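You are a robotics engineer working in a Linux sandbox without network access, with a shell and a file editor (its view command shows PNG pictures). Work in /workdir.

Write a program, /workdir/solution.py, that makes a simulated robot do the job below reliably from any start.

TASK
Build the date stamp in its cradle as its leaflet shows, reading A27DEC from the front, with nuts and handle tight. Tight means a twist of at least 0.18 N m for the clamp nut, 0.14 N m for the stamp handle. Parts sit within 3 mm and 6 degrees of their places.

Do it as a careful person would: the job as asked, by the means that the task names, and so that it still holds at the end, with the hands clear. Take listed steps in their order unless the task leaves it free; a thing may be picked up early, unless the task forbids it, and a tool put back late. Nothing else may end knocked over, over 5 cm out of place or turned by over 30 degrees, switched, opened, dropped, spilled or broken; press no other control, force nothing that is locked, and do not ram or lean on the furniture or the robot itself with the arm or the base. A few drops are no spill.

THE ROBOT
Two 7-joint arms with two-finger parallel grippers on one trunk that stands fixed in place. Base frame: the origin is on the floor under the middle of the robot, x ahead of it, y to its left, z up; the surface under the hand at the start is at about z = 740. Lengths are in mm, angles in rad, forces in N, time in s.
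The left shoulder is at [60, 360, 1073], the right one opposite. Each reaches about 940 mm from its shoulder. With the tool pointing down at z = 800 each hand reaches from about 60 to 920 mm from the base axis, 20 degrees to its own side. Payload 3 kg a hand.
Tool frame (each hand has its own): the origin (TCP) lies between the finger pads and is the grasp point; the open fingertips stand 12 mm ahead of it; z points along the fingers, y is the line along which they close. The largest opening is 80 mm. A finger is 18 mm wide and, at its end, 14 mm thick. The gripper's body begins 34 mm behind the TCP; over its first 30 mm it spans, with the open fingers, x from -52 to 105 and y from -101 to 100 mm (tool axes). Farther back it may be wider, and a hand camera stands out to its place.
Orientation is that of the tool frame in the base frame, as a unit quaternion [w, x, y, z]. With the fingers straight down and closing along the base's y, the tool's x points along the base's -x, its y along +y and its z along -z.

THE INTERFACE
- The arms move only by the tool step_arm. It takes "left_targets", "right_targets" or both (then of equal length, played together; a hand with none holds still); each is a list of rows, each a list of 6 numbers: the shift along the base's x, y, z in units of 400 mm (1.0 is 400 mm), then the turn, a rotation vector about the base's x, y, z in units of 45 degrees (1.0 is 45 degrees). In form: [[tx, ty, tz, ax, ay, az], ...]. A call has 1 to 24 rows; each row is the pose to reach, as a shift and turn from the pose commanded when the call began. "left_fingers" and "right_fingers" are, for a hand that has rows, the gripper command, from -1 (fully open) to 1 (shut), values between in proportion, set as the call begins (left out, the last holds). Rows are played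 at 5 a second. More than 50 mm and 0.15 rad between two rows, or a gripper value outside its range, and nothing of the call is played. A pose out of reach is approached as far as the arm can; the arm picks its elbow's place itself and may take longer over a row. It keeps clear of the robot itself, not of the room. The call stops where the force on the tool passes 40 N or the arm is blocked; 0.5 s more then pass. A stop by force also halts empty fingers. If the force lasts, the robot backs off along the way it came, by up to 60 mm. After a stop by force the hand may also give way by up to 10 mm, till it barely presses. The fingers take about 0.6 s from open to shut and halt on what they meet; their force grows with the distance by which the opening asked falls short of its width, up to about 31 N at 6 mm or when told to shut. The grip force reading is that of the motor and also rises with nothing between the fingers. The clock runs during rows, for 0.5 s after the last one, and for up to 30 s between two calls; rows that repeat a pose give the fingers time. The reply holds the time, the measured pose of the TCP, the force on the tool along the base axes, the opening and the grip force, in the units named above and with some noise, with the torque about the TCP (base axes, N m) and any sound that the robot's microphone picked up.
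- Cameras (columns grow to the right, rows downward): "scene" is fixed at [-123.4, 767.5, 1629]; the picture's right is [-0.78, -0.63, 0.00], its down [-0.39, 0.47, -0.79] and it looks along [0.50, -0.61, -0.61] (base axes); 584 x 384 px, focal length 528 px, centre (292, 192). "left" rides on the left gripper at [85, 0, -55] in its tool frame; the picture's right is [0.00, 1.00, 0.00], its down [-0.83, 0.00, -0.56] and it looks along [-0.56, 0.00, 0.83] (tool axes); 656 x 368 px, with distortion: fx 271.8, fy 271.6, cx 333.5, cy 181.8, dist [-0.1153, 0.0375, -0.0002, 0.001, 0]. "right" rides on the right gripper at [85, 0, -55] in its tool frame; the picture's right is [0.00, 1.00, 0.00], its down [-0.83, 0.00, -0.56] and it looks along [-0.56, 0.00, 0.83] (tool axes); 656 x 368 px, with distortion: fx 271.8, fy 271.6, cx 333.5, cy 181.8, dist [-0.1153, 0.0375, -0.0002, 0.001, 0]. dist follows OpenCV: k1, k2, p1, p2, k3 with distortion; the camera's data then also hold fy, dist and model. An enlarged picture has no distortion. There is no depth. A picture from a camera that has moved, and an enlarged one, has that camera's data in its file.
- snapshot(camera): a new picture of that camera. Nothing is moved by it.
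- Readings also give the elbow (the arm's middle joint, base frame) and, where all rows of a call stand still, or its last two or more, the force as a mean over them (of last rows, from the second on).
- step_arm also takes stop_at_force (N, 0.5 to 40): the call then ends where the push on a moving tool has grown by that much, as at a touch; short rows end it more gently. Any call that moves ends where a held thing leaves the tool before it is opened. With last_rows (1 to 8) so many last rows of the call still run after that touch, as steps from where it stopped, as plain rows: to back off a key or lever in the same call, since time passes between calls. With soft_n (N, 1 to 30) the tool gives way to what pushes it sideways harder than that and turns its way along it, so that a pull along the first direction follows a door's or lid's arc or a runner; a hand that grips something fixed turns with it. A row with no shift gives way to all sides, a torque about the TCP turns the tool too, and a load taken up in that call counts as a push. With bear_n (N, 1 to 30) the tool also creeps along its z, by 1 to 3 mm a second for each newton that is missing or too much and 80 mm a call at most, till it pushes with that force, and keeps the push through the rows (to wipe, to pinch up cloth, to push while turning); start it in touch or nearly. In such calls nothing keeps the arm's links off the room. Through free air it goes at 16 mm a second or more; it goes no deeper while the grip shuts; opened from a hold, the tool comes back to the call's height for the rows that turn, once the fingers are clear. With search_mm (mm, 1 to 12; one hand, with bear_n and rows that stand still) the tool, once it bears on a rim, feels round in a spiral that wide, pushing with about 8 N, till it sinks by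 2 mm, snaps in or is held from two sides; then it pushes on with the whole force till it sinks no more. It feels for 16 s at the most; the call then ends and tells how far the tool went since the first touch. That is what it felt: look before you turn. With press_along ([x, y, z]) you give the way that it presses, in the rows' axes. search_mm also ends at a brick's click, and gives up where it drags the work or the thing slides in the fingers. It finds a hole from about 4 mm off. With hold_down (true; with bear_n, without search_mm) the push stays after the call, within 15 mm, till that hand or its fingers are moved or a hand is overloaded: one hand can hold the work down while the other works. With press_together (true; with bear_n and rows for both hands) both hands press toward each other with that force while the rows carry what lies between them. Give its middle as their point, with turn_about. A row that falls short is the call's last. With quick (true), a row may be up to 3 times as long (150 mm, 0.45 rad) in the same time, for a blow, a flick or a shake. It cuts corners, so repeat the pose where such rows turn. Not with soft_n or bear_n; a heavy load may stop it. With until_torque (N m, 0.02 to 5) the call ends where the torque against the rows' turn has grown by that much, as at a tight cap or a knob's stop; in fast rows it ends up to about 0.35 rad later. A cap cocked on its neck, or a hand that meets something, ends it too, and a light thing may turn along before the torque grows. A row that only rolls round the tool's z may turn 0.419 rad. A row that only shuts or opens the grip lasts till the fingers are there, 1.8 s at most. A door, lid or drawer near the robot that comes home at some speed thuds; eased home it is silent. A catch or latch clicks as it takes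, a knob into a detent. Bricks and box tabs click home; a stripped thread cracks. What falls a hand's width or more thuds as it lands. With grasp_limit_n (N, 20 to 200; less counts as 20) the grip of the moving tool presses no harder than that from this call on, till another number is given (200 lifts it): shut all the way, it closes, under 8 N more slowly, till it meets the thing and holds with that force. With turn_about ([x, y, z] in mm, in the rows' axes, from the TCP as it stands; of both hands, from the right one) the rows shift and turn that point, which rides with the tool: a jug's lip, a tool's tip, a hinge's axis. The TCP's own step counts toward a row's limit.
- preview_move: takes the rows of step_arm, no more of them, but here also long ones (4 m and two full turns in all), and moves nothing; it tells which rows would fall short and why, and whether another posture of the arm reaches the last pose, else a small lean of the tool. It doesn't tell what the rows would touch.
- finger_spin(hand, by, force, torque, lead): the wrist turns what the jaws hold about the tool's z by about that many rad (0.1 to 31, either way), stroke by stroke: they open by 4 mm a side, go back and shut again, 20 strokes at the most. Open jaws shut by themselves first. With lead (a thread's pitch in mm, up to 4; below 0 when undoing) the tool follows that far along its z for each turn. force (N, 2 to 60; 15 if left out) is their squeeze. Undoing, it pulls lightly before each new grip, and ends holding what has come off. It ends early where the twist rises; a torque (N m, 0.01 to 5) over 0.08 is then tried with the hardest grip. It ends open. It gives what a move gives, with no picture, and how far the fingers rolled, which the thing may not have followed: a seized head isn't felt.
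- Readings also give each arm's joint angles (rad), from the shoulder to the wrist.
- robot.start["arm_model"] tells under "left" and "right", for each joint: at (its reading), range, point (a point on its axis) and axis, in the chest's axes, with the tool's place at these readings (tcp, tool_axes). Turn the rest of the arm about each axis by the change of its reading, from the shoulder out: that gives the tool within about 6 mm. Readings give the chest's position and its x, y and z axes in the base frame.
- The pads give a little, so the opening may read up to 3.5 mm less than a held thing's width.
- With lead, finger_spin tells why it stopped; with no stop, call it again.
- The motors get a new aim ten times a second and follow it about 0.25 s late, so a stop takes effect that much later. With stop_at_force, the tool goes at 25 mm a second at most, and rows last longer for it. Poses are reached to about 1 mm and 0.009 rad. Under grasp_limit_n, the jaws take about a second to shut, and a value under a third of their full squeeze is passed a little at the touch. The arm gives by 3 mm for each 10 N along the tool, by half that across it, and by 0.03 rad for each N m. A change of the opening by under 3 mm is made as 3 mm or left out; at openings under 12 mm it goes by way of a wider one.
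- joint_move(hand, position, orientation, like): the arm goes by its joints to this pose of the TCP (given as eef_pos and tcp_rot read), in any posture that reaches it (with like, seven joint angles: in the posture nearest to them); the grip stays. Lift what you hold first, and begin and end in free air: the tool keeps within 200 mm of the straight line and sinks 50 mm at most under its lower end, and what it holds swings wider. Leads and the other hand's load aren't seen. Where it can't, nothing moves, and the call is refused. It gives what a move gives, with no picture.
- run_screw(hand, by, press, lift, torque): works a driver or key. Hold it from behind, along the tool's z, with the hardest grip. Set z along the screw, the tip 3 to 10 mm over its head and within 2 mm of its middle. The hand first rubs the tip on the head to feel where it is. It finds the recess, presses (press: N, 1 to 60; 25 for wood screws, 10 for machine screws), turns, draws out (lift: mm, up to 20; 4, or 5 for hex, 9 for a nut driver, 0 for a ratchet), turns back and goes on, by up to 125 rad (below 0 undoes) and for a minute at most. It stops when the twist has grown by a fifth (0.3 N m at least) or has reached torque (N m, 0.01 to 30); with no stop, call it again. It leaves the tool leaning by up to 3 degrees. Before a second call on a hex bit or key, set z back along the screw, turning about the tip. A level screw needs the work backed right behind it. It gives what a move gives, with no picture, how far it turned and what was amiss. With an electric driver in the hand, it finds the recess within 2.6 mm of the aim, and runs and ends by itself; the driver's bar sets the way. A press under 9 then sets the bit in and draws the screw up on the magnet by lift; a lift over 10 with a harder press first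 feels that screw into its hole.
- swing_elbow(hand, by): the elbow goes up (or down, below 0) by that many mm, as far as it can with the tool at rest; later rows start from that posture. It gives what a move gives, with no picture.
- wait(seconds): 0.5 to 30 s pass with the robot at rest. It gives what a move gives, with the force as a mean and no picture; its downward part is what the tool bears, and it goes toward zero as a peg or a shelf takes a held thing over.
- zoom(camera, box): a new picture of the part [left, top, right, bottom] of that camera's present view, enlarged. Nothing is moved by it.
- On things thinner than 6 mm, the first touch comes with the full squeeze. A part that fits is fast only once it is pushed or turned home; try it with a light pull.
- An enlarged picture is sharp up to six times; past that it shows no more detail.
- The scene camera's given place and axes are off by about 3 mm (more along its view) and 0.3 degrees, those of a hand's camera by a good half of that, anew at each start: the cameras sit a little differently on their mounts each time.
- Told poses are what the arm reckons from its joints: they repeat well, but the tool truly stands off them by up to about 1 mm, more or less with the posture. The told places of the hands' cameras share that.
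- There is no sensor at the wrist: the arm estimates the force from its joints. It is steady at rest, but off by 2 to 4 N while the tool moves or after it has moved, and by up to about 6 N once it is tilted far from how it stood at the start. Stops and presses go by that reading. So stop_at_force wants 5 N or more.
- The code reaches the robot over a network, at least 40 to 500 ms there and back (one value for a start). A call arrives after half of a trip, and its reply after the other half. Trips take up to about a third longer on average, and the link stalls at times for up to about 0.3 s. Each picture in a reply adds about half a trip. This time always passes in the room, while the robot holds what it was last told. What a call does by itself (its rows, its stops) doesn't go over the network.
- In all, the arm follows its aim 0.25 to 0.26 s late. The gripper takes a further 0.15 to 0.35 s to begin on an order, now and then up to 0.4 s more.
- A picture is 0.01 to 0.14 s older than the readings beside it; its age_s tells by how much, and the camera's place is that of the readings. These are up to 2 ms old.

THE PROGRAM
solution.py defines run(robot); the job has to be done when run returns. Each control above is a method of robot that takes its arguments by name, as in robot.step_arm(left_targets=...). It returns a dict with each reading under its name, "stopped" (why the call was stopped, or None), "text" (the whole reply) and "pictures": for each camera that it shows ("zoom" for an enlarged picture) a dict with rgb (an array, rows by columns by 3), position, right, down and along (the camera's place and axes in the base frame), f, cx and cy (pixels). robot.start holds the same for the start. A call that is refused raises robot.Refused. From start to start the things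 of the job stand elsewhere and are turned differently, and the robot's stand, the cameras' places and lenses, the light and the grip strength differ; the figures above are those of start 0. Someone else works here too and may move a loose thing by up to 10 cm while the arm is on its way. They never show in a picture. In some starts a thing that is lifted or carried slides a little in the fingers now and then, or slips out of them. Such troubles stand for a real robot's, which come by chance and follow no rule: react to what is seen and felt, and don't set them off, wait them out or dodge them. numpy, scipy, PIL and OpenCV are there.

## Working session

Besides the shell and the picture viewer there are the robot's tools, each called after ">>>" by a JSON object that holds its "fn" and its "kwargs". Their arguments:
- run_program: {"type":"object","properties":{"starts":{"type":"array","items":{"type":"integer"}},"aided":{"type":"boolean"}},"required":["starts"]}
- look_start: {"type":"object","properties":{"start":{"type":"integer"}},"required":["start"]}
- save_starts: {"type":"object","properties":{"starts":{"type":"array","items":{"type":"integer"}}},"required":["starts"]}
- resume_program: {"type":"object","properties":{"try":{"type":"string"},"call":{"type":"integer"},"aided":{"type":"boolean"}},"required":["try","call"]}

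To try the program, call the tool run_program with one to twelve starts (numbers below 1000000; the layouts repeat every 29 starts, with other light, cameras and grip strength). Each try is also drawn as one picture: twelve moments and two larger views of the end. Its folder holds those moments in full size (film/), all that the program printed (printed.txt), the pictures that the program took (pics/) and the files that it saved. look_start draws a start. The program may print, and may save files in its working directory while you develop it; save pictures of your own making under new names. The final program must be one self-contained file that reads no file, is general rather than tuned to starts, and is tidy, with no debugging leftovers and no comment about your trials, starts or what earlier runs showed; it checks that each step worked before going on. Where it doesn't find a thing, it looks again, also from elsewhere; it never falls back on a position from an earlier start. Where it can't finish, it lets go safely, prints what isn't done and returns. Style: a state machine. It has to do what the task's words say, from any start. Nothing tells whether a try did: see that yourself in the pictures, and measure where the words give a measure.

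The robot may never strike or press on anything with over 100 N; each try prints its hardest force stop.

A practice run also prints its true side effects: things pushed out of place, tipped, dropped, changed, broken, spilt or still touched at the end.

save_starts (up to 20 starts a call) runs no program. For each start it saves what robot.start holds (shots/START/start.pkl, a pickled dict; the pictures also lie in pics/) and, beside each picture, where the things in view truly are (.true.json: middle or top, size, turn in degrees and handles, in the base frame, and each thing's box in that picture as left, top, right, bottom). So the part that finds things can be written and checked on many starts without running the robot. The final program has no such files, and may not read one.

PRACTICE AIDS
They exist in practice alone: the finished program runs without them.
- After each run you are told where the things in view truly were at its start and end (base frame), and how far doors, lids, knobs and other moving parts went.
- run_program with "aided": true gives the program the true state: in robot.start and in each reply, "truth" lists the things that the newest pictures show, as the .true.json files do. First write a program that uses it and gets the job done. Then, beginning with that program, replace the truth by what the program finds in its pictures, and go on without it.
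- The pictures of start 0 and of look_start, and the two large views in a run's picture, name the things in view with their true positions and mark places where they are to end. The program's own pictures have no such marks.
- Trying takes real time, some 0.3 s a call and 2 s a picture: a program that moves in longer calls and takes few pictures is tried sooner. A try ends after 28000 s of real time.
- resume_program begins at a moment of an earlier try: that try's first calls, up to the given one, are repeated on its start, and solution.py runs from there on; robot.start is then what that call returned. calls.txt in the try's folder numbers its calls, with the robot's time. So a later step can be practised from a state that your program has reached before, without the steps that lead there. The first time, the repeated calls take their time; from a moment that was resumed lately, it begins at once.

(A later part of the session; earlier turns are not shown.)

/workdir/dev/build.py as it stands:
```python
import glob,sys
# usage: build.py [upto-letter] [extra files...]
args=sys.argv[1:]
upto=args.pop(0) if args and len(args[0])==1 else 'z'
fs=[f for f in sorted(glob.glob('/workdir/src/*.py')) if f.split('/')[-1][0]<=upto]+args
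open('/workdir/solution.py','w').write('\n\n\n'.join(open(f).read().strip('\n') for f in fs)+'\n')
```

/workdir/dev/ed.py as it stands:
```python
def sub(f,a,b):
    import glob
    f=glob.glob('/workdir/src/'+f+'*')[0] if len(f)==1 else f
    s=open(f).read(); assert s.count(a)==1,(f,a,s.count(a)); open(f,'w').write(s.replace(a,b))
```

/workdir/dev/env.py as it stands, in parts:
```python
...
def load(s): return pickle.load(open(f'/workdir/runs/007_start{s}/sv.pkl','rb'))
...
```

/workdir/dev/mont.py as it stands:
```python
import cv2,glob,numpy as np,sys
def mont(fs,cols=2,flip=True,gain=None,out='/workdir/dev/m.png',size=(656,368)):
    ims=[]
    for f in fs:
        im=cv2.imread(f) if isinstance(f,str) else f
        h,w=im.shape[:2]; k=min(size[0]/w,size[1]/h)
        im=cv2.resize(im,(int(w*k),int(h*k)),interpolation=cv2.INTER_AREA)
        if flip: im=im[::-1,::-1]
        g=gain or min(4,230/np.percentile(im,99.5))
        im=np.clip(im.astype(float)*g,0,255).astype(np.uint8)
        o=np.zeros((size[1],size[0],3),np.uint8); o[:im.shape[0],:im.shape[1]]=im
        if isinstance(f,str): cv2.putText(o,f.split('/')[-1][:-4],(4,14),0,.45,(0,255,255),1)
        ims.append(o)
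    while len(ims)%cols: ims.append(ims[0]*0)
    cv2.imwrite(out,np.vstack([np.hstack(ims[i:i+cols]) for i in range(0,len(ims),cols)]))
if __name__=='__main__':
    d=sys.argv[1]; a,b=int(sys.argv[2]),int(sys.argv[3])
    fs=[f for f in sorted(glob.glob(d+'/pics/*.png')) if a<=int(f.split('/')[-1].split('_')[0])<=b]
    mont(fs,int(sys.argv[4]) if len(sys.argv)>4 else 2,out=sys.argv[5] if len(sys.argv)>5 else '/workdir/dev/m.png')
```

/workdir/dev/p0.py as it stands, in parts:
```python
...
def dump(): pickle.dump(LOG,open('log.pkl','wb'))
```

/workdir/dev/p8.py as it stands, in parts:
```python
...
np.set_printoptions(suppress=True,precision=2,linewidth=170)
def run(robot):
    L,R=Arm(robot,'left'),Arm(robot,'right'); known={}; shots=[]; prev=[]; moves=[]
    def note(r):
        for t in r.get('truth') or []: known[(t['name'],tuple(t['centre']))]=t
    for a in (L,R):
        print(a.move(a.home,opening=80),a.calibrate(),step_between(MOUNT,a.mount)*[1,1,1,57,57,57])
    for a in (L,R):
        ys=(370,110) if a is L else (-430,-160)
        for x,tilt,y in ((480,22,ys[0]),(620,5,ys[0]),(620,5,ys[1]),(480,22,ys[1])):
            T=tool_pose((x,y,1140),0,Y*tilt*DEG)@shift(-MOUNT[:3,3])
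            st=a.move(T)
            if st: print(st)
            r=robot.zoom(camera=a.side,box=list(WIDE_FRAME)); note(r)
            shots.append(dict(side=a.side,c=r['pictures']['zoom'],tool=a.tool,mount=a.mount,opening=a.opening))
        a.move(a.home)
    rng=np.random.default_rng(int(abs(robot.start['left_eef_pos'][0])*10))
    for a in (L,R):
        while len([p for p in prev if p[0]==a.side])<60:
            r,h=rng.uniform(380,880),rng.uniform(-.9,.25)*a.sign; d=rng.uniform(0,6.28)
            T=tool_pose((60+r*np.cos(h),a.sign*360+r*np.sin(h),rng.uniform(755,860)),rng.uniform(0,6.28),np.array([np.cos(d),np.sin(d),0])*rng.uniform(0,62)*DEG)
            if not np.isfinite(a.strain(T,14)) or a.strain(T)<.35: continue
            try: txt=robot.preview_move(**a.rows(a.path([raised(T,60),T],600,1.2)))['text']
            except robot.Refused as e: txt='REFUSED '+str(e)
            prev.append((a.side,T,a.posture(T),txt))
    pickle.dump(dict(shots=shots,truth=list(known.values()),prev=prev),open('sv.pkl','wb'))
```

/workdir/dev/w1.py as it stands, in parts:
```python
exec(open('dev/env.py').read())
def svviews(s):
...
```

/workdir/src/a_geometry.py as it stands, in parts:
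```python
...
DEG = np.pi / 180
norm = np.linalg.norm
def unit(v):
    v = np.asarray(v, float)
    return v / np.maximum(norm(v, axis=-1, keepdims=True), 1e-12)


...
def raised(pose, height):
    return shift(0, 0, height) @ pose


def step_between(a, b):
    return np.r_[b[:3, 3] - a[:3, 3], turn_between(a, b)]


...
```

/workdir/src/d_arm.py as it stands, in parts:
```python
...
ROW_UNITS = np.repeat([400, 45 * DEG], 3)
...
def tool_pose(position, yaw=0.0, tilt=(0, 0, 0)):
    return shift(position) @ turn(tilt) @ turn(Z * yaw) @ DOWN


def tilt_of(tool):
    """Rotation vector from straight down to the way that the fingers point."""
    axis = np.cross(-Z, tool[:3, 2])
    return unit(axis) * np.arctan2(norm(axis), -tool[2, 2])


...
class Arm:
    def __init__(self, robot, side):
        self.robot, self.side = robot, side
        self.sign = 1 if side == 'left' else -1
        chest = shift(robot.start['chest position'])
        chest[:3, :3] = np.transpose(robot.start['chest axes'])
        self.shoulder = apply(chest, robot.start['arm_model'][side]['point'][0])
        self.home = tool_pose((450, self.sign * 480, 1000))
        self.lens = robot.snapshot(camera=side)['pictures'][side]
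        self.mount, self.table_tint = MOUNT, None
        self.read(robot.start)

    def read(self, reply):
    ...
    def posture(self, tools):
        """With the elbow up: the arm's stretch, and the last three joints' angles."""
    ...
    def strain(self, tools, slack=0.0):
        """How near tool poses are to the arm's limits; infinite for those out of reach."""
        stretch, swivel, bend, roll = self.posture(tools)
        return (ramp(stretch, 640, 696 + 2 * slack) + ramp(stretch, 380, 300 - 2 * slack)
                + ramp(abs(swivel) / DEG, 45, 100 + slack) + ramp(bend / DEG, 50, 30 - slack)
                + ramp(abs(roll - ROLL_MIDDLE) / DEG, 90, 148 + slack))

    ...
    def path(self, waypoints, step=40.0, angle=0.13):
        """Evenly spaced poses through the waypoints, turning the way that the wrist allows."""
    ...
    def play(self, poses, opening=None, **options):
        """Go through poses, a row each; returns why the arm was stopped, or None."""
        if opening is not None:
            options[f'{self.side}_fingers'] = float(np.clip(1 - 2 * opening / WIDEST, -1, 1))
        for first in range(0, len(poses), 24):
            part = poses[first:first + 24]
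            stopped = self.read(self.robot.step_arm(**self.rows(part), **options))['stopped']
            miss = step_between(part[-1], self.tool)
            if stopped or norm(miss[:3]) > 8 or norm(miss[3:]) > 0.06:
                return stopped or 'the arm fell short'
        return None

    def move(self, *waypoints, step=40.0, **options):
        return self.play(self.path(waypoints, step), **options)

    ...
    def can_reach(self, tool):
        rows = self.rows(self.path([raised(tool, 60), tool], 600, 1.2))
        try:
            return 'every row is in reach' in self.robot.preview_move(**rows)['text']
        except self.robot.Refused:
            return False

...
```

>>> {"fn": "run_program", "kwargs": {"starts": [1,8,18,27], "aided": true}}

```text
start 1: the program ran to its end; ended at 74 s after 146 calls; force stops 0; side effects: none; picture: runs/018_start1/film.png
truly, at the start (base frame, mm): type frame middle [583.0, -244.0, 762.0], turned -130.0 degrees; letter a type middle [658.0, 429.0, 756.0], turned -33.0 degrees; figure two type middle [538.0, 186.0, 756.0], turned -124.0 degrees; figure seven type middle [625.0, 1.0, 756.0], turned 83.0 degrees; letter d type middle [652.0, 353.0, 756.0], turned 137.0 degrees; letter e type middle [852.0, 220.0, 756.0], turned 152.0 degrees; letter c type middle [586.0, 351.0, 756.0], turned -54.0 degrees; clear cover middle [752.0, -46.0, 760.0], turned 12.0 degrees; clamp nut middle [818.0, -144.0, 749.0], turned 37.0 degrees; clamp nut middle [787.0, -227.0, 749.0], turned -159.0 degrees; stamp handle middle [785.0, -337.0, 776.0], turned -106.0 degrees; figure three type middle [620.0, 260.0, 762.0], turned -90.0 degrees; figure four type middle [620.0, 220.0, 762.0], turned -90.0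 degrees; figure holder middle [620.0, 240.0, 749.0], turned -90.0 degrees; cover rest middle [700.0, -295.0, 746.0], turned -90.0 degrees; letter b type middle [740.0, 280.0, 762.0], turned -90.0 degrees
truly, at the end (base frame, mm): type frame middle [583.0, -244.0, 762.0], turned -130.0 degrees; letter a type middle [658.0, 429.0, 756.0], turned -33.0 degrees; figure two type middle [538.0, 186.0, 756.0], turned -124.0 degrees; figure seven type middle [625.0, 1.0, 756.0], turned 83.0 degrees; letter d type middle [652.0, 353.0, 756.0], turned 137.0 degrees; letter e type middle [852.0, 220.0, 756.0], turned 152.0 degrees; letter c type middle [586.0, 351.0, 756.0], turned -54.0 degrees; clear cover middle [752.0, -46.0, 760.0], turned 12.0 degrees; clamp nut middle [818.0, -144.0, 749.0], turned 37.0 degrees; clamp nut middle [787.0, -227.0, 749.0], turned -159.0 degrees; stamp handle middle [785.0, -337.0, 776.0], turned -106.0 degrees; figure three type middle [620.0, 260.0, 762.0], turned -90.0 degrees; figure holder middle [620.0, 240.0, 749.0], turned -90.0 degrees; figure four type middle [620.0, 220.0, 762.0], turned -90.0 degrees; cover rest middle [700.0, -295.0, 746.0], turned -90.0 degrees; letter b type middle [740.0, 280.0, 762.0], turned -90.0 degrees
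None True [ 0.11  0.92 -2.82 -0.03  0.06  0.01]
None True [-0.08 -0.59 -0.27  0.13 -0.04 -0.03]

start 8: the program ran to its end; ended at 87 s after 146 calls; force stops 2, the hardest at 107 N; side effects: none; picture: runs/018_start8/film.png
truly, at the start (base frame, mm): type frame middle [862.0, -148.0, 762.0], turned 87.0 degrees; letter a type middle [687.0, 337.0, 756.0], turned -67.0 degrees; figure two type middle [623.0, 130.0, 756.0], turned -121.0 degrees; figure seven type middle [857.0, 188.0, 756.0], turned 66.0 degrees; letter d type middle [557.0, 269.0, 756.0], turned 53.0 degrees; letter e type middle [633.0, 470.0, 756.0], turned -31.0 degrees; letter c type middle [800.0, 172.0, 756.0], turned 156.0 degrees; clear cover middle [615.0, -134.0, 748.0], turned -170.0 degrees; clamp nut middle [799.0, -110.0, 749.0], turned -112.0 degrees; clamp nut middle [795.0, -235.0, 749.0], turned -64.0 degrees; stamp handle middle [780.0, -317.0, 755.0], turned 157.0 degrees; figure four type middle [620.0, 270.0, 762.0], turned -90.0 degrees; figure three type middle [620.0, 310.0, 762.0], turned -90.0 degrees; figure holder middle [620.0, 290.0, 749.0], turned -90.0 degrees; letter b type middle [740.0, 330.0, 762.0], turned -90.0 degrees; letter holder middle [740.0, 290.0, 749.0], turned -90.0 degrees
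truly, at the end (base frame, mm): type frame middle [862.0, -148.0, 762.0], turned 87.0 degrees; letter a type middle [687.0, 337.0, 756.0], turned -67.0 degrees; figure two type middle [623.0, 130.0, 756.0], turned -121.0 degrees; figure seven type middle [857.0, 188.0, 756.0], turned 66.0 degrees; letter d type middle [557.0, 269.0, 756.0], turned 53.0 degrees; letter e type middle [633.0, 470.0, 756.0], turned -31.0 degrees; letter c type middle [800.0, 172.0, 756.0], turned 156.0 degrees; clear cover middle [615.0, -134.0, 748.0], turned -170.0 degrees; clamp nut middle [799.0, -110.0, 749.0], turned -112.0 degrees; clamp nut middle [795.0, -235.0, 749.0], turned -64.0 degrees; stamp handle middle [780.0, -317.0, 755.0], turned 157.0 degrees; figure three type middle [620.0, 310.0, 762.0], turned -90.0 degrees; spray bottle middle [300.0, 760.0, 885.0], turned 90.0 degrees; figure holder middle [620.0, 290.0, 749.0], turned -90.0 degrees; figure four type middle [620.0, 270.0, 762.0], turned -90.0 degrees; letter b type middle [740.0, 330.0, 762.0], turned -90.0 degrees
None True [-1.    0.47 -2.08 -0.16 -0.12  0.11]
stopped in row 10 (right hand): the force on the tool passed its limit at 107 N (the readings are from after the stop); the commanded pose is now the measured one True [-0.47 -0.53 -0.97 -0.01  0.01  0.02]

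start 18: the program ran to its end; ended at 35 s after 146 calls; force stops 0; side effects: none; picture: runs/018_start18/film.png
truly, at the start (base frame, mm): type frame middle [513.0, -241.0, 762.0], turned -9.0 degrees; letter a type middle [697.0, 192.0, 756.0], turned 76.0 degrees; figure two type middle [699.0, 141.0, 756.0], turned -159.0 degrees; figure seven type middle [444.0, 54.0, 748.0], turned -112.0 degrees; letter d type middle [596.0, 313.0, 756.0], turned -161.0 degrees; letter e type middle [411.0, 146.0, 756.0], turned 50.0 degrees; letter c type middle [455.0, 284.0, 756.0], turned 137.0 degrees; clear cover middle [500.0, -81.0, 748.0], turned -138.0 degrees; clamp nut middle [759.0, -189.0, 749.0], turned -51.0 degrees; clamp nut middle [721.0, -305.0, 749.0], turned -82.0 degrees; stamp handle middle [800.0, -383.0, 755.0], turned 136.0 degrees; cover rest middle [600.0, -345.0, 746.0], turned -90.0 degrees; letter b type middle [640.0, 230.0, 762.0], turned -90.0 degrees; figure three type middle [506.0, 129.0, 762.0], turned -89.0 degrees; letter holder middle [640.0, 190.0, 749.0], turned -90.0 degrees; figure four type middle [506.0, 89.0, 762.0], turned -89.0 degrees
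truly, at the end (base frame, mm): type frame middle [513.0, -241.0, 762.0], turned -9.0 degrees; letter a type middle [697.0, 192.0, 756.0], turned 76.0 degrees; figure two type middle [699.0, 141.0, 756.0], turned -159.0 degrees; figure seven type middle [444.0, 54.0, 748.0], turned -112.0 degrees; letter d type middle [596.0, 313.0, 756.0], turned -161.0 degrees; letter e type middle [411.0, 146.0, 756.0], turned 50.0 degrees; letter c type middle [455.0, 284.0, 756.0], turned 137.0 degrees; clear cover middle [500.0, -81.0, 748.0], turned -138.0 degrees; clamp nut middle [759.0, -189.0, 749.0], turned -51.0 degrees; clamp nut middle [721.0, -305.0, 749.0], turned -82.0 degrees; stamp handle middle [800.0, -383.0, 755.0], turned 136.0 degrees; cover rest middle [600.0, -345.0, 746.0], turned -90.0 degrees; spray bottle middle [200.0, 660.0, 885.0], turned 90.0 degrees; letter b type middle [640.0, 230.0, 762.0], turned -90.0 degrees; figure three type middle [506.0, 129.0, 762.0], turned -89.0 degrees; letter holder middle [640.0, 190.0, 749.0], turned -90.0 degrees
None True [ 1.83  0.17 -0.82  0.08 -0.03 -0.05]
None True [-4.25  0.72  4.42  0.11 -0.04 -0.05]

start 27: the program ran to its end; ended at 35 s after 146 calls; force stops 0; side effects: none; picture: runs/018_start27/film.png
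truly, at the start (base frame, mm): type frame middle [592.0, -234.0, 762.0], turned 126.0 degrees; letter a type middle [633.0, 60.0, 756.0], turned -159.0 degrees; figure two type middle [557.0, 105.0, 756.0], turned 170.0 degrees; figure seven type middle [623.0, 396.0, 756.0], turned -18.0 degrees; letter d type middle [802.0, -89.0, 756.0], turned 55.0 degrees; letter e type middle [684.0, 121.0, 756.0], turned 100.0 degrees; letter c type middle [797.0, 172.0, 756.0], turned -143.0 degrees; clear cover middle [632.0, -57.0, 755.0], turned 130.0 degrees; clamp nut middle [731.0, -228.0, 749.0], turned -91.0 degrees; clamp nut middle [804.0, -325.0, 749.0], turned 54.0 degrees; stamp handle middle [804.0, -460.0, 755.0], turned 160.0 degrees; figure four type middle [620.0, 170.0, 762.0], turned -90.0 degrees; figure three type middle [620.0, 210.0, 762.0], turned -90.0 degrees; figure holder middle [620.0, 190.0, 749.0], turned -90.0 degrees; letter b type middle [740.0, 230.0, 762.0], turned -90.0 degrees; letter holder middle [740.0, 190.0, 749.0], turned -90.0 degrees
truly, at the end (base frame, mm): type frame middle [592.0, -234.0, 762.0], turned 126.0 degrees; letter a type middle [633.0, 60.0, 756.0], turned -159.0 degrees; figure two type middle [557.0, 105.0, 756.0], turned 170.0 degrees; figure seven type middle [623.0, 396.0, 756.0], turned -18.0 degrees; letter d type middle [802.0, -89.0, 756.0], turned 55.0 degrees; letter e type middle [684.0, 121.0, 756.0], turned 100.0 degrees; letter c type middle [797.0, 172.0, 756.0], turned -143.0 degrees; clear cover middle [632.0, -57.0, 755.0], turned 130.0 degrees; clamp nut middle [731.0, -228.0, 749.0], turned -91.0 degrees; clamp nut middle [804.0, -325.0, 749.0], turned 54.0 degrees; stamp handle middle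 [804.0, -460.0, 755.0], turned 160.0 degrees; cover rest middle [700.0, -345.0, 746.0], turned -90.0 degrees; figure three type middle [620.0, 210.0, 762.0], turned -90.0 degrees; figure holder middle [620.0, 190.0, 749.0], turned -90.0 degrees; figure four type middle [620.0, 170.0, 762.0], turned -90.0 degrees; letter b type middle [740.0, 230.0, 762.0], turned -90.0 degrees
None True [-0.57 -1.38  3.11 -0.05 -0.08  0.06]
None True [ 0.33  0.4   0.03 -0.03 -0.02  0.03]
```

View /workdir/runs/018_start8/film.png

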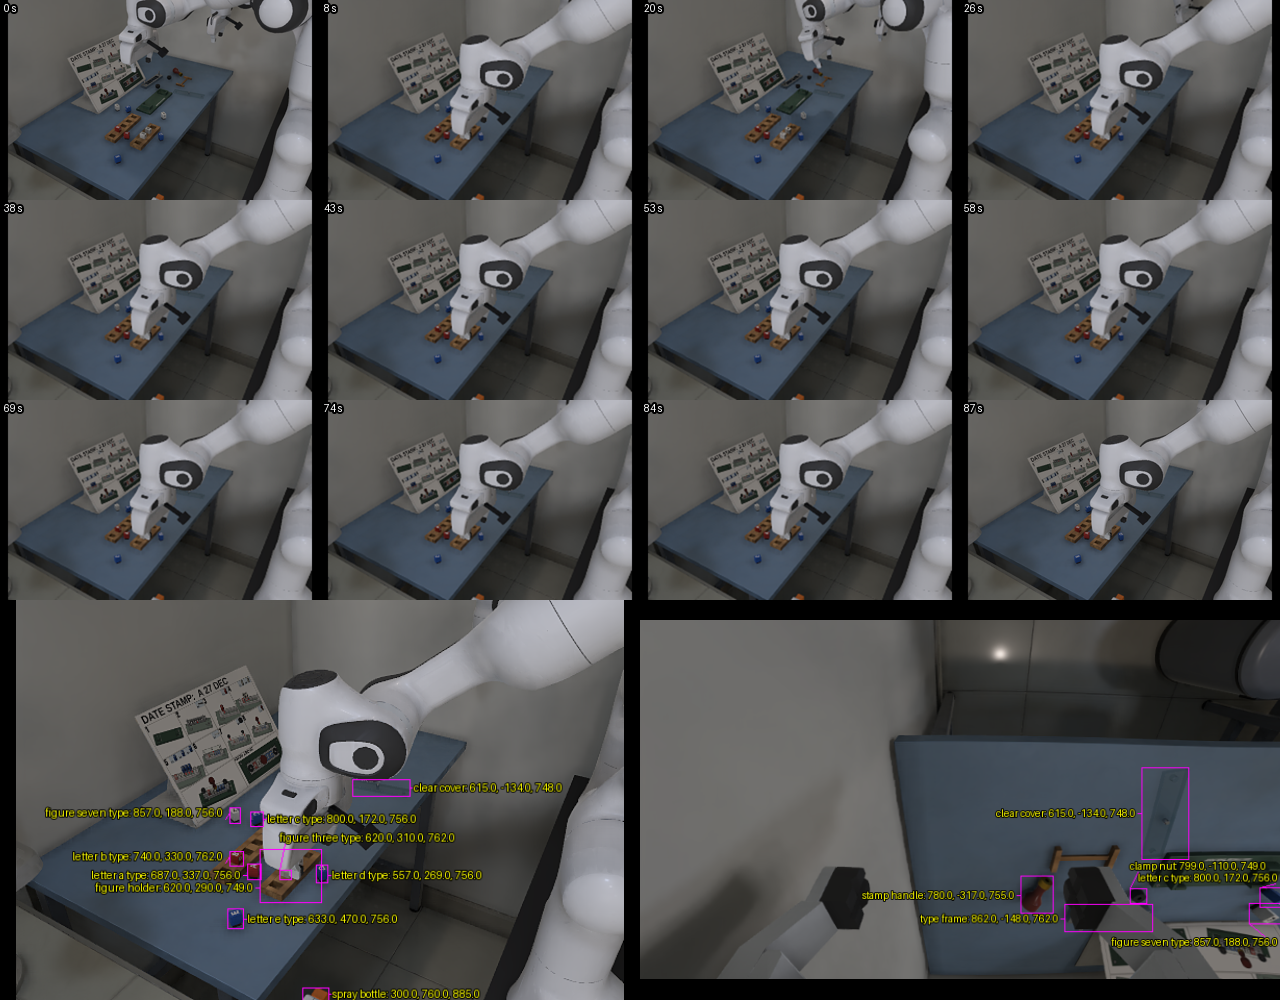

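```bash
cd /workdir && head -30 runs/018_start8/calls.txt | tr '\n' ';'; python3 - <<'E'
import pickle,numpy as np
np.set_printoptions(suppress=True,precision=2,linewidth=200)
for s in list(range(29))+[37]:
    d=pickle.load(open(f'shots/{s}/start.pkl','rb'))
    print(s,*[np.array(d[h+k]).round(0 if 'pos' in k else 1) for h in('left','right') for k in('_eef_pos','_joint angles')],np.array(d['chest position']).round())
E
```

```text
1 0.2 s snapshot;2 0.8 s snapshot;3 3.7 s step_arm;4 4.1 s zoom;5 4.8 s zoom;6 8.0 s step_arm;7 8.4 s zoom;8 9.0 s zoom;9 11.5 s step_arm;10 11.9 s zoom;11 14.2 s step_arm;12 14.6 s zoom;13 17.3 s step_arm;14 17.7 s zoom;15 20.0 s step_arm;16 20.4 s zoom;17 23.9 s step_arm;18 25.6 s step_arm;19 26.0 s zoom;20 28.3 s step_arm;21 28.7 s zoom;22 31.5 s step_arm;23 31.9 s zoom;24 34.2 s step_arm;25 34.5 s zoom;26 37.6 s step_arm;27 38.0 s preview_move;28 38.4 s preview_move;29 38.8 s preview_move;30 39.2 s preview_move;0 [ 605.  177. 1089.] [ 0.2  0.1  0.1  1.9 -0.   1.1  0.3] [ 440. -288.  993.] [ 0.1 -0.4  0.1  2.7  0.1  0.8  0.1] [  -0.    0. 1073.]
1 [ 508.  259. 1044.] [ 0.1 -0.2  0.1  2.4  0.   1.   0.2] [ 596. -278. 1086.] [ 0.1 -0.   0.1  2.1  0.   1.1  0.2] [  -0.    0. 1073.]
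2 [ 655.  146. 1026.] [ 0.2  0.3  0.1  1.8 -0.   1.1  0.4] [ 505. -242. 1087.] [ 0.1 -0.3  0.1  2.3  0.   1.1  0.2] [   0.    0. 1073.]
3 [577. 145. 993.] [ 0.3  0.1  0.1  2.1 -0.   0.9  0.4] [ 538. -272. 1078.] [ 0.1 -0.2  0.1  2.3  0.   1.1  0.2] [   0.   -0. 1073.]
4 [ 541.  135. 1027.] [0.3 0.  0.1 2.2 0.  1.  0.4] [ 510. -275. 1011.] [ 0.1 -0.2  0.1  2.4  0.   0.9  0.2] [  -0.   -0. 1073.]
5 [ 596.  204. 1078.] [ 0.2  0.   0.1  2.  -0.   1.1  0.3] [ 505. -163. 1004.] [ 0.3 -0.1  0.1  2.4  0.   0.9  0.4] [   0.   -0. 1073.]
6 [549.  99. 999.] [ 0.4  0.1  0.1  2.1 -0.   0.9  0.5] [ 454. -287. 1072.] [ 0.1 -0.5  0.1  2.5  0.   1.1  0.2] [  -0.    0. 1073.]
7 [ 636.  273. 1070.] [ 0.1  0.1  0.1  1.9 -0.   1.1  0.2] [ 567. -341. 1040.] [ 0.  -0.1 -0.   2.3  0.   1.   0. ] [   0.   -0. 1073.]
8 [ 636.  278. 1087.] [ 0.1  0.1  0.1  1.9 -0.   1.1  0.1] [ 500. -155. 1085.] [ 0.3 -0.2  0.1  2.3  0.   1.1  0.4] [  -0.   -0. 1073.]
9 [ 553.  178. 1074.] [ 0.2 -0.1  0.1  2.1  0.   1.1  0.3] [ 524. -405. 1005.] [-0.1 -0.2 -0.   2.4  0.   0.9 -0.1] [   0.   -0. 1073.]
10 [ 510.  159. 1019.] [ 0.3 -0.1  0.1  2.3  0.   0.9  0.4] [ 487. -292.  998.] [ 0.1 -0.2  0.1  2.5  0.   0.8  0.1] [  -0.   -0. 1073.]
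11 [ 587.  179. 1029.] [ 0.2  0.1  0.1  2.1 -0.   1.   0.3] [ 467. -315. 1046.] [ 0.  -0.4  0.1  2.5  0.   1.   0.1] [   0.   -0. 1073.]
12 [496. 182. 997.] [ 0.3 -0.1  0.1  2.4  0.   0.8  0.4] [ 538. -342. 1039.] [ 0.  -0.2  0.   2.4  0.   1.   0. ] [  -0.   -0. 1073.]
13 [ 630.  112. 1008.] [ 0.3  0.3  0.1  1.9 -0.   1.   0.4] [ 528. -309. 1017.] [ 0.  -0.2  0.1  2.4  0.   0.9  0.1] [   0.    0. 1073.]
14 [ 622.  178. 1068.] [ 0.2  0.1  0.1  1.9 -0.   1.1  0.3] [ 624. -288.  997.] [ 0.1  0.1  0.   2.1 -0.   0.9  0.1] [  -0.    0. 1073.]
15 [ 506.  190. 1094.] [ 0.2 -0.2  0.1  2.3  0.   1.1  0.3] [ 586. -260. 1022.] [0.1 0.  0.1 2.2 0.  0.9 0.2] [   0.   -0. 1073.]
16 [620. 256. 993.] [ 0.1  0.1  0.1  2.1 -0.   0.9  0.2] [ 511. -196. 1066.] [ 0.2 -0.2  0.1  2.3  0.   1.   0.3] [  -0.    0. 1073.]
17 [ 524.  141. 1077.] [ 0.4 -0.1  0.1  2.2  0.   1.1  0.4] [ 574. -232. 1052.] [ 0.2 -0.   0.1  2.2  0.   1.   0.2] [   0.   -0. 1073.]
18 [ 589.  162. 1017.] [ 0.3  0.1  0.1  2.1 -0.   1.   0.4] [ 591. -313.  993.] [0.1 0.1 0.  2.2 0.  0.9 0.1] [   0.   -0. 1073.]
19 [ 499.  165. 1066.] [ 0.3 -0.2  0.1  2.3  0.   1.   0.4] [ 635. -254. 1038.] [ 0.1  0.1  0.1  2.  -0.   1.   0.2] [  -0.    0. 1073.]
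20 [ 579.  138. 1002.] [ 0.3  0.1  0.1  2.1 -0.   0.9  0.4] [ 529. -340. 1029.] [ 0.  -0.2  0.   2.4  0.   0.9  0. ] [  -0.    0. 1073.]
21 [ 553.  240. 1080.] [ 0.1 -0.1  0.1  2.2  0.   1.1  0.2] [ 552. -266. 1036.] [ 0.1 -0.1  0.1  2.3  0.   1.   0.2] [  -0.    0. 1073.]
22 [ 650.  164. 1076.] [ 0.2  0.2  0.1  1.8 -0.   1.2  0.3] [ 619. -296. 1081.] [ 0.1  0.   0.   2.  -0.   1.1  0.1] [  -0.    0. 1073.]
23 [619. 191. 996.] [ 0.2  0.2  0.1  2.  -0.   0.9  0.3] [ 582. -267. 1033.] [ 0.1 -0.   0.1  2.2  0.   1.   0.2] [   0.    0. 1073.]
24 [ 516.  193. 1059.] [ 0.3 -0.2  0.1  2.3  0.   1.   0.3] [ 637. -286. 1072.] [ 0.1  0.1  0.   1.9 -0.   1.1  0.1] [   0.   -0. 1073.]
25 [ 545.  357. 1085.] [-0.  -0.2  0.   2.3  0.   1.1  0. ] [ 549. -184. 1068.] [ 0.2 -0.1  0.1  2.2  0.   1.1  0.3] [   0.    0. 1073.]
26 [ 597.  188. 1017.] [ 0.2  0.1  0.1  2.1 -0.   1.   0.3] [ 541. -289. 1056.] [ 0.1 -0.2  0.1  2.3  0.   1.   0.1] [  -0.    0. 1073.]
27 [ 669.  108. 1066.] [ 0.3  0.3  0.1  1.6 -0.   1.2  0.4] [ 476. -358. 1032.] [-0.  -0.4  0.   2.6  0.   0.9 -0. ] [   0.    0. 1073.]
28 [ 480.   75. 1037.] [ 0.5 -0.1  0.1  2.3  0.   1.   0.6] [ 477. -371. 1001.] [-0.  -0.3  0.   2.6  0.   0.8 -0. ] [   0.    0. 1073.]
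37 [504. 254. 990.] [ 0.1 -0.2  0.1  2.5  0.   0.8  0.2] [ 577. -293.  988.] [0.1 0.  0.  2.3 0.  0.8 0.1] [  -0.   -0. 1073.]
```

```bash
cd /workdir && python3 - <<'E'
exec(open('dev/env.py').read())
import collections,re
print({tuple((np.array(pickle.load(open(f'shots/{s}/start.pkl','rb'))['pictures']['scene']['position'])/50).round()*50) for s in range(29)})
mont([f'shots/{s}/pics/000_scene.png' for s in range(0,29,2)],5,flip=False,size=(292,192))
C=collections.Counter()
for s in (1,8,18,27):
    for side,T,p,txt in pickle.load(open(f'runs/018_start{s}/sv.pkl','rb'))['prev']:
        a=Arm.__new__(Arm); a.sign=1 if side=='left' else -1; a.shoulder=np.array([60,a.sign*360,1073.])
        ok='every row is in reach' in txt; m=np.isfinite(a.strain(T)); C[ok,bool(m),bool(np.isfinite(a.strain(T,4)))]+=1
        if not ok and np.isfinite(a.strain(T,4)): print(side,m,T[:3,3].round(),(np.array(p)/[1,DEG,DEG,DEG]).round(),round(norm(tilt_of(T))/DEG),re.sub(r'\s+',' ',txt)[20:150])
print(C)
E
```

```text
{(np.float64(200.0), np.float64(1100.0), np.float64(1600.0)), (np.float64(250.0), np.float64(100.0), np.float64(1800.0)), (np.float64(450.0), np.float64(600.0), np.float64(1500.0)), (np.float64(250.0), np.float64(50.0), np.float64(2150.0)), (np.float64(250.0), np.float64(850.0), np.float64(1050.0)), (np.float64(-100.0), np.float64(750.0), np.float64(1650.0)), (np.float64(200.0), np.float64(-350.0), np.float64(2200.0)), (np.float64(100.0), np.float64(650.0), np.float64(1400.0)), (np.float64(250.0), np.float64(-150.0), np.float64(2100.0)), (np.float64(100.0), np.float64(1050.0), np.float64(1550.0)), (np.float64(350.0), np.float64(-200.0), np.float64(1800.0)), (np.float64(50.0), np.float64(1250.0), np.float64(1800.0)), (np.float64(450.0), np.float64(200.0), np.float64(1800.0)),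 (np.float64(250.0), np.float64(600.0), np.float64(1600.0)), (np.float64(300.0), np.float64(-200.0), np.float64(1900.0)), (np.float64(200.0), np.float64(1350.0), np.float64(1850.0)), (np.float64(400.0), np.float64(-300.0), np.float64(1800.0)), (np.float64(300.0), np.float64(900.0), np.float64(1800.0)), (np.float64(-0.0), np.float64(1000.0), np.float64(1600.0)), (np.float64(400.0), np.float64(300.0), np.float64(1850.0)), (np.float64(0.0), np.float64(650.0), np.float64(1200.0)), (np.float64(450.0), np.float64(1050.0), np.float64(1600.0)), (np.float64(50.0), np.float64(650.0), np.float64(1450.0)), (np.float64(400.0), np.float64(250.0), np.float64(1800.0)), (np.float64(50.0), np.float64(750.0), np.float64(1150.0)), (np.float64(100.0), np.float64(900.0), np.float64(1750.0)), (np.float64(100.0), np.float64(-250.0), np.float64(2200.0)), (np.float64(50.0), np.float64(600.0), np.float64(1400.0)), (np.float64(300.0), np.float64(1150.0), np.float64(1550.0))}
left True [376. -18. 824.] [ 431.   46.   38. -182.] 26  short: row 4, 5, 6, 7, 8 (row 4: joint 7 at its end (1 is at the shoulder); short by 5.0 mm and 0.297 rad; another posture of the
left True [429. -95. 794.] [ 549.   -8.   49. -179.] 14  short: row 4, 5, 6, 7 (row 4: joint 2, 7 at its end (1 is at the shoulder); short by 14.0 mm and 0.454 rad; another posture of th
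left False [551. -64. 848.] [ 656.  -18.   82. -193.] 32  short: row 4, 5, 6, 7 (row 4: joint 7 at its end (1 is at the shoulder); short by 11.0 mm and 0.454 rad; another posture of the a
right True [546.  -7. 770.] [ 527.  -65.   38. -157.] 35 l short: row 3, 4 (row 3: joint 7 at its end (1 is at the shoulder); short by 14.0 mm and 0.559 rad; another posture of the arm re
right False [ 667. -338.  794.] [ 515.   -2.   27. -197.] 3 l short: row 5 (row 5: joint 7 at its end (1 is at the shoulder); short by 41.0 mm and 0.017 rad; another posture of the arm reach
right False [344. -48. 794.] [371. -69.  29. -90.] 27 l short: row 4, 5, 6, 7 (row 4: the arm would meet the robot's body; short by 15.0 mm and 0.681 rad; another posture of the arm re
right True [680. -98. 818.] [ 594.   24.   46. -186.] 17 l short: row 3, 4, 5, 6 (row 3: joint 7 at its end (1 is at the shoulder); short by 18.0 mm and 0.628 rad; another posture of the 
left True [ 640. -139.  782.] [ 682.   -1.   54. -146.] 1  short: row 3, 4, 5, 6 (row 3: joint 7 at its end (1 is at the shoulder); short by 47.0 mm and 1.117 rad; another posture of the a
left True [611. 111. 799.] [ 520.    9.   31. -155.] 5  short: row 3, 4, 5, 6 (row 3: joint 7 at its end (1 is at the shoulder); short by 17.0 mm and 0.628 rad; another posture of the a
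left True [758. 435. 831.] [ 625.   15.   51. -193.] 12  short: row 3, 4, 5, 6 (row 3: joint 7 at its end (1 is at the shoulder); short by 2.0 mm and 0.105 rad; another posture of the ar
left True [ 564. -105.  758.] [ 589.   67.   33. -183.] 36  short: row 4, 5 (row 4: joint 2, 7 at its end (1 is at the shoulder); short by 5.0 mm and 0.105 rad; another posture of the arm r
left True [661. -47. 830.] [599.  72.  37. -95.] 44  short: row 3, 4, 5, 6 (row 3: joint 7 at its end (1 is at the shoulder); short by 26.0 mm and 0.681 rad; another posture of the a
left True [437. 188. 796.] [366.  78.  37. -83.] 37  short: row 3, 4, 5, 6 (row 3: joint 7 at its end (1 is at the shoulder); short by 13.0 mm and 0.646 rad; another posture of the a
left True [516.  39. 761.] [ 558.   20.   57. -174.] 27  short: row 4, 5, 6, 7 (row 4: joint 2, 7 at its end (1 is at the shoulder); short by 6.0 mm and 0.209 rad; another posture of the
right True [682. -91. 856.] [ 649.  -27.   74. -191.] 31 l short: row 4, 5, 6, 7 (row 4: joint 2, 7 at its end (1 is at the shoulder); short by 2.0 mm and 0.07 rad; another posture of the
right True [546. -69. 844.] [ 516.  -46.   55. -184.] 37 l short: row 3, 4 (row 3: joint 2, 7 at its end (1 is at the shoulder); short by 11.0 mm and 0.524 rad; another posture of the arm
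left True [428. -58. 789.] [ 595.   12.   74. -188.] 34  short: row 3, 4, 5, 6, 7 (row 3: joint 2, 7 at its end (1 is at the shoulder); short by 23.0 mm and 0.82 rad; another posture of 
left False [337.  90. 826.] [ 356.  -37.   41. -196.] 26  short: row 3, 4, 5, 6 (row 3: joint 2, 7 at its end (1 is at the shoulder); short by 11.0 mm and 0.314 rad; another posture of th
left False [752. 529. 856.] [ 634.   13.   55. -194.] 11  short: row 3, 4, 5, 6 (row 3: joint 7 at its end (1 is at the shoulder); short by 3.0 mm and 0.122 rad; another posture of the ar
right False [714.  43. 779.] [ 641.  -13.   28. -145.] 17 l short: row 3, 4, 5, 6 (row 3: joint 7 at its end (1 is at the shoulder); short by 32.0 mm and 0.82 rad; another posture of the a
right False [ 816. -140.  854.] [ 699.  -28.   66. -168.] 25 l short: row 3, 4, 5, 6 (row 3: joint 2, 7 at its end (1 is at the shoulder); short by 19.0 mm and 0.576 rad; another posture of t
right True [506.  75. 829.] [ 573.    2.   52. -192.] 10 l short: row 4, 5, 6, 7 (row 4: joint 7 at its end (1 is at the shoulder); short by 5.0 mm and 0.192 rad; another posture of the a
right False [587. -99. 849.] [ 555.   30.   60. -195.] 30 l short: row 3, 4, 5, 6 (row 3: joint 7 at its end (1 is at the shoulder); short by 12.0 mm and 0.454 rad; another posture of the 
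right False [388. -90. 827.] [ 359.  -20.   27. -122.] 10 l short: row 3, 4, 5, 6 (row 3: the arm would meet the robot's body; short by 23.0 mm and 0.873 rad; another posture of the arm re
right True [ 415. -146.  848.] [ 360.   -9.   35. -175.] 10 l short: row 4, 5, 6, 7 (row 4: joint 2, 7 at its end (1 is at the shoulder); short by 3.0 mm and 0.105 rad; another posture of th
left True [396. 136. 845.] [ 367.   67.   57. -163.] 51  short: row 4, 5, 6, 7, 8 (row 4: joint 2, 7 at its end (1 is at the shoulder); short by 4.0 mm and 0.297 rad; another posture of 
left True [586. -44. 790.] [ 561.   91.   49. -181.] 56  short: row 3, 4 (row 3: joint 7 at its end (1 is at the shoulder); short by 9.0 mm and 0.436 rad; another posture of the arm reac
left True [618. 316. 859.] [ 549.   49.   75. -174.] 53  short: row 6, 7 (row 6: joint 2, 7 at its end (1 is at the shoulder); short by 61.0 mm and 0.017 rad; another posture of the arm 
left True [664. 145. 841.] [ 561.    6.   43. -188.] 5  short: row 4, 5, 6, 7 (row 4: joint 2, 7 at its end (1 is at the shoulder); short by 4.0 mm and 0.157 rad; another posture of the
left False [743.  49. 757.] [ 699.    3.   65. -188.] 8  short: row 4, 5, 6, 7 (row 4: joint 7 at its end (1 is at the shoulder); short by 12.0 mm and 0.489 rad; another posture of the a
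right True [ 604. -212.  853.] [ 478.    6.   34. -177.] 3 l short: row 3, 4, 5, 6 (row 3: joint 2, 7 at its end (1 is at the shoulder); short by 9.0 mm and 0.401 rad; another posture of th
right False [ 546. -120.  756.] [ 597.   42.   82. -195.] 59 l short: row 3, 4, 5, 6 (row 3: joint 7 at its end (1 is at the shoulder); short by 15.0 mm and 0.576 rad; another posture of the 
right True [610.  54. 824.] [ 647.  -25.   66. -179.] 26 l short: row 4, 5, 6, 7 (row 4: joint 2, 7 at its end (1 is at the shoulder); short by 8.0 mm and 0.262 rad; another posture of th
right True [397. -44. 824.] [ 577.    5.   93. -175.] 53 l short: row 4, 5, 6, 7 (row 4: joint 2, 7 at its end (1 is at the shoulder); short by 7.0 mm and 0.262 rad; another posture of th
right True [ 570. -446.  858.] [ 462.  -20.   44. -180.] 16 l short: row 5, 6 (row 5: joint 2, 7 at its end (1 is at the shoulder); short by 11.0 mm and 0.017 rad; another posture of the arm
right False [ 580. -123.  859.] [ 468.   -4.   28. -188.] 5 l short: row 4, 5, 6, 7 (row 4: joint 7 at its end (1 is at the shoulder); short by 2.0 mm and 0.087 rad; another posture of the a
Counter({(True, True, True): 211, (True, False, False): 144, (True, False, True): 62, (False, False, False): 27, (False, True, True): 24, (False, False, True): 12})
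```

View /workdir/dev/m.png

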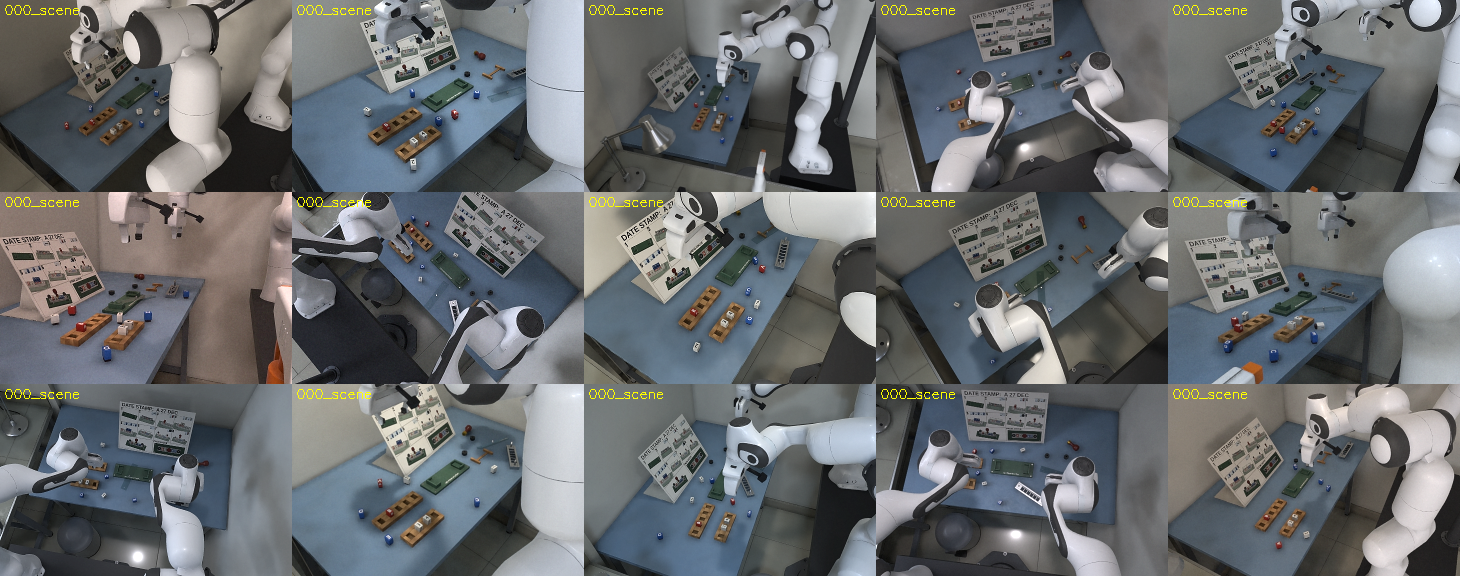

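```bash
cd /workdir && python3 - <<'E'
exec(open('dev/ed.py').read())
sub('d',"tool_pose((450, self.sign * 480, 1000))","tool_pose((380, self.sign * 370, 1100))")
sub('d',"""        for first in range(0, len(poses), 24):
            part = poses[first:first + 24]""","""        for first in range(0, len(poses), 23):
            part = poses[first:first + 23]""")
s=open('dev/p8.py').read()
s=s.replace("(-430,-160)","(-380,-130)").replace("(370,110)","(360,120)")
s=s.replace("robot.preview_move(**a.rows(a.path([raised(T,60),T],600,1.2)))['text']","robot.preview_move(**unwrapped(a,a.path([raised(T,60),T],100,.35)))['text']")
s=s.replace("def run(robot):","""def unwrapped(a,poses):
    rows=[];last=np.zeros(3)
    for p in poses:
        s=step_between(a.tool,p); alt=s[3:]-2*np.pi*unit(s[3:])
        if norm(alt-last)<norm(s[3:]-last): s[3:]=alt
        last=s[3:]; rows.append((s/ROW_UNITS).tolist())
    return {a.side+'_targets':rows}
def run(robot):""")
s=s.replace("    pickle.dump(","""        n=0
        for side,T,p,txt in prev:
            if side!=a.side or not np.isfinite(a.strain(T)) or n>13 or T[0,3]-270*T[0,2]>660 or T[0,3]>640 or abs(T[1,3]-270*T[1,2])>380 or abs(T[1,3])>380: continue
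            T=raised(T,880-T[2,3]); n+=1
            st=a.move(raised(T,40),T); r=robot.wait(seconds=.5)
            moves.append((side,T,a.posture(T),st,r[side+'_joint angles'],r[side+'_elbow'],step_between(T,a.tool)))
        a.move(a.home)
    pickle.dump(""").replace("prev=prev)","prev=prev,moves=moves)")
open('dev/p8.py','w').write(s)
E
python3 dev/build.py d dev/p8.py
```

```text
(no output)
```

>>> {"fn": "run_program", "kwargs": {"starts": [8,16], "aided": true}}

```text
start 8: the program ran to its end; ended at 273 s after 204 calls; force stops 0; side effects: none; picture: runs/019_start8/film.png
truly, at the start (base frame, mm): type frame middle [862.0, -148.0, 762.0], turned 87.0 degrees; letter a type middle [687.0, 337.0, 756.0], turned -67.0 degrees; figure two type middle [623.0, 130.0, 756.0], turned -121.0 degrees; figure seven type middle [857.0, 188.0, 756.0], turned 66.0 degrees; letter d type middle [557.0, 269.0, 756.0], turned 53.0 degrees; letter e type middle [633.0, 470.0, 756.0], turned -31.0 degrees; letter c type middle [800.0, 172.0, 756.0], turned 156.0 degrees; clear cover middle [615.0, -134.0, 748.0], turned -170.0 degrees; clamp nut middle [799.0, -110.0, 749.0], turned -112.0 degrees; clamp nut middle [795.0, -235.0, 749.0], turned -64.0 degrees; stamp handle middle [780.0, -317.0, 755.0], turned 157.0 degrees; figure four type middle [620.0, 270.0, 762.0], turned -90.0 degrees; figure three type middle [620.0, 310.0, 762.0], turned -90.0 degrees; figure holder middle [620.0, 290.0, 749.0], turned -90.0 degrees; letter b type middle [740.0, 330.0, 762.0], turned -90.0 degrees; letter holder middle [740.0, 290.0, 749.0], turned -90.0 degrees
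truly, at the end (base frame, mm): type frame middle [862.0, -148.0, 762.0], turned 87.0 degrees; letter a type middle [687.0, 337.0, 756.0], turned -67.0 degrees; figure two type middle [623.0, 130.0, 756.0], turned -121.0 degrees; figure seven type middle [857.0, 188.0, 756.0], turned 66.0 degrees; letter d type middle [557.0, 269.0, 756.0], turned 53.0 degrees; letter e type middle [633.0, 470.0, 756.0], turned -31.0 degrees; letter c type middle [800.0, 172.0, 756.0], turned 156.0 degrees; clear cover middle [615.0, -134.0, 748.0], turned -170.0 degrees; clamp nut middle [799.0, -110.0, 749.0], turned -112.0 degrees; clamp nut middle [795.0, -235.0, 749.0], turned -64.0 degrees; stamp handle middle [780.0, -317.0, 755.0], turned 157.0 degrees; cover rest middle [700.0, -245.0, 746.0], turned -90.0 degrees; figure three type middle [620.0, 310.0, 762.0], turned -90.0 degrees; figure four type middle [620.0, 270.0, 762.0], turned -90.0 degrees; figure holder middle [620.0, 290.0, 749.0], turned -90.0 degrees
None True [-1.01  0.48 -2.09 -0.16 -0.11  0.12]
None True [-0.46 -0.51 -0.98  0.    0.02  0.02]

start 16: the program ran to its end; ended at 285 s after 206 calls; force stops 0; side effects: none; picture: runs/019_start16/film.png
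truly, at the start (base frame, mm): type frame middle [597.0, -383.0, 762.0], turned 83.0 degrees; letter a type middle [820.0, 160.0, 756.0], turned 67.0 degrees; figure two type middle [849.0, 369.0, 756.0], turned 118.0 degrees; figure seven type middle [682.0, 180.0, 756.0], turned 134.0 degrees; letter d type middle [569.0, 31.0, 756.0], turned 1.0 degrees; letter e type middle [672.0, 350.0, 756.0], turned -149.0 degrees; letter c type middle [535.0, 378.0, 756.0], turned 171.0 degrees; clear cover middle [679.0, -5.0, 759.0], turned -34.0 degrees; clamp nut middle [748.0, -190.0, 749.0], turned 114.0 degrees; clamp nut middle [798.0, -232.0, 749.0], turned -91.0 degrees; stamp handle middle [843.0, -422.0, 755.0], turned 160.0 degrees; figure three type middle [620.0, 260.0, 762.0], turned -90.0 degrees; figure four type middle [620.0, 220.0, 762.0], turned -90.0 degrees; figure holder middle [620.0, 240.0, 749.0], turned -90.0 degrees; letter b type middle [740.0, 280.0, 762.0], turned -90.0 degrees; letter holder middle [740.0, 240.0, 749.0], turned -90.0 degrees
truly, at the end (base frame, mm): type frame middle [597.0, -383.0, 762.0], turned 83.0 degrees; letter a type middle [820.0, 160.0, 756.0], turned 67.0 degrees; figure two type middle [849.0, 369.0, 756.0], turned 118.0 degrees; figure seven type middle [682.0, 180.0, 756.0], turned 134.0 degrees; letter d type middle [569.0, 31.0, 756.0], turned 1.0 degrees; letter e type middle [672.0, 350.0, 756.0], turned -149.0 degrees; letter c type middle [535.0, 378.0, 756.0], turned 171.0 degrees; clear cover middle [679.0, -5.0, 759.0], turned -34.0 degrees; clamp nut middle [748.0, -190.0, 749.0], turned 114.0 degrees; clamp nut middle [798.0, -232.0, 749.0], turned -91.0 degrees; stamp handle middle [843.0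, -422.0, 755.0], turned 160.0 degrees; cover rest middle [700.0, -295.0, 746.0], turned -90.0 degrees; figure three type middle [620.0, 260.0, 762.0], turned -90.0 degrees; figure four type middle [620.0, 220.0, 762.0], turned -90.0 degrees; figure holder middle [620.0, 240.0, 749.0], turned -90.0 degrees
None True [ 2.35  0.49 -4.72 -0.04 -0.06  0.04]
None True [-0.1  -2.31 -0.24  0.05 -0.04  0.02]
```

```bash
cd /workdir && python3 - <<'E'
exec(open('dev/env.py').read())
import collections,re
C=collections.Counter(); M=[]
for s in (8,16):
    d=pickle.load(open(f'runs/019_start{s}/sv.pkl','rb'))
    for side,T,p,txt in d['prev']:
        a=Arm.__new__(Arm); a.sign=1 if side=='left' else -1; a.shoulder=np.array([60,a.sign*360,1073.])
        ok='every row is in reach' in txt; m=np.isfinite(a.strain(T)); C[ok,bool(m),bool(np.isfinite(a.strain(T,4)))]+=1
        if not ok and np.isfinite(a.strain(T,4)): print(side,m,T[:3,3].round(),(np.array(p)/[1,DEG,DEG,DEG]).round(),round(norm(tilt_of(T))/DEG),re.sub(r'\s+',' ',txt).split('(row')[1][:90])
    for side,T,p,st,q,el,e in d['moves']:
        M.append(np.r_[q[6]/DEG-p[3]/DEG,np.abs(e*K)])
        if st or abs(q[6]-p[3])>15*DEG: print('MOVE',side,T[:3,3].round(),(np.array(p)/[1,DEG,DEG,DEG]).round(),(np.array(q)/DEG).round(),np.round(el),st and st[:80])
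print(C); M=np.array(M); print(len(M),M[:,0].std(),np.percentile(M[:,1:],[50,90],axis=0))
d=pickle.load(open('shots/0/start.pkl','rb')); print(np.array(d['arm_model']['left']['range'])/DEG)
E
```

```text
MOVE left [595. -19. 880.] [554.  20.  40.  99.] [ 69.  36. -34. 107.  10.  39.  80.] [ 190.  152. 1289.] None
MOVE right [589.  23. 880.] [536. -69.  42.  33.] [ 90.  44. -52. 116. -23.  21.   7.] [ 127. -106. 1267.] None
MOVE right [448.  40. 880.] [ 450.  -70.   33. -162.] [ 109.   30.  -59.  136.  -30.   14. -189.] [  64. -151. 1324.] None
MOVE right [ 598. -333.  880.] [480.  -6.  46.  85.] [ 67.  41. -65. 121.  40.  56.  53.] [ 221. -176. 1290.] None
MOVE right [447. 120. 880.] [516.  20.  37.  25.] [ 87.  32. -40. 113.  47.  46.   9.] [ 126. -142. 1307.] None
Counter({(True, True, True): 116, (True, False, False): 91, (True, False, True): 30, (False, False, False): 3})
45 9.475150331097336 [[0.33 0.33 0.2  0.14 0.16 0.16]
 [0.73 0.66 0.66 0.36 0.31 0.39]]
[[-164.  164.]
 [ -99.   99.]
 [-164.  164.]
 [   6.  174.]
 [-164.  164.]
 [ -33.  179.]
 [-209.  119.]]
```

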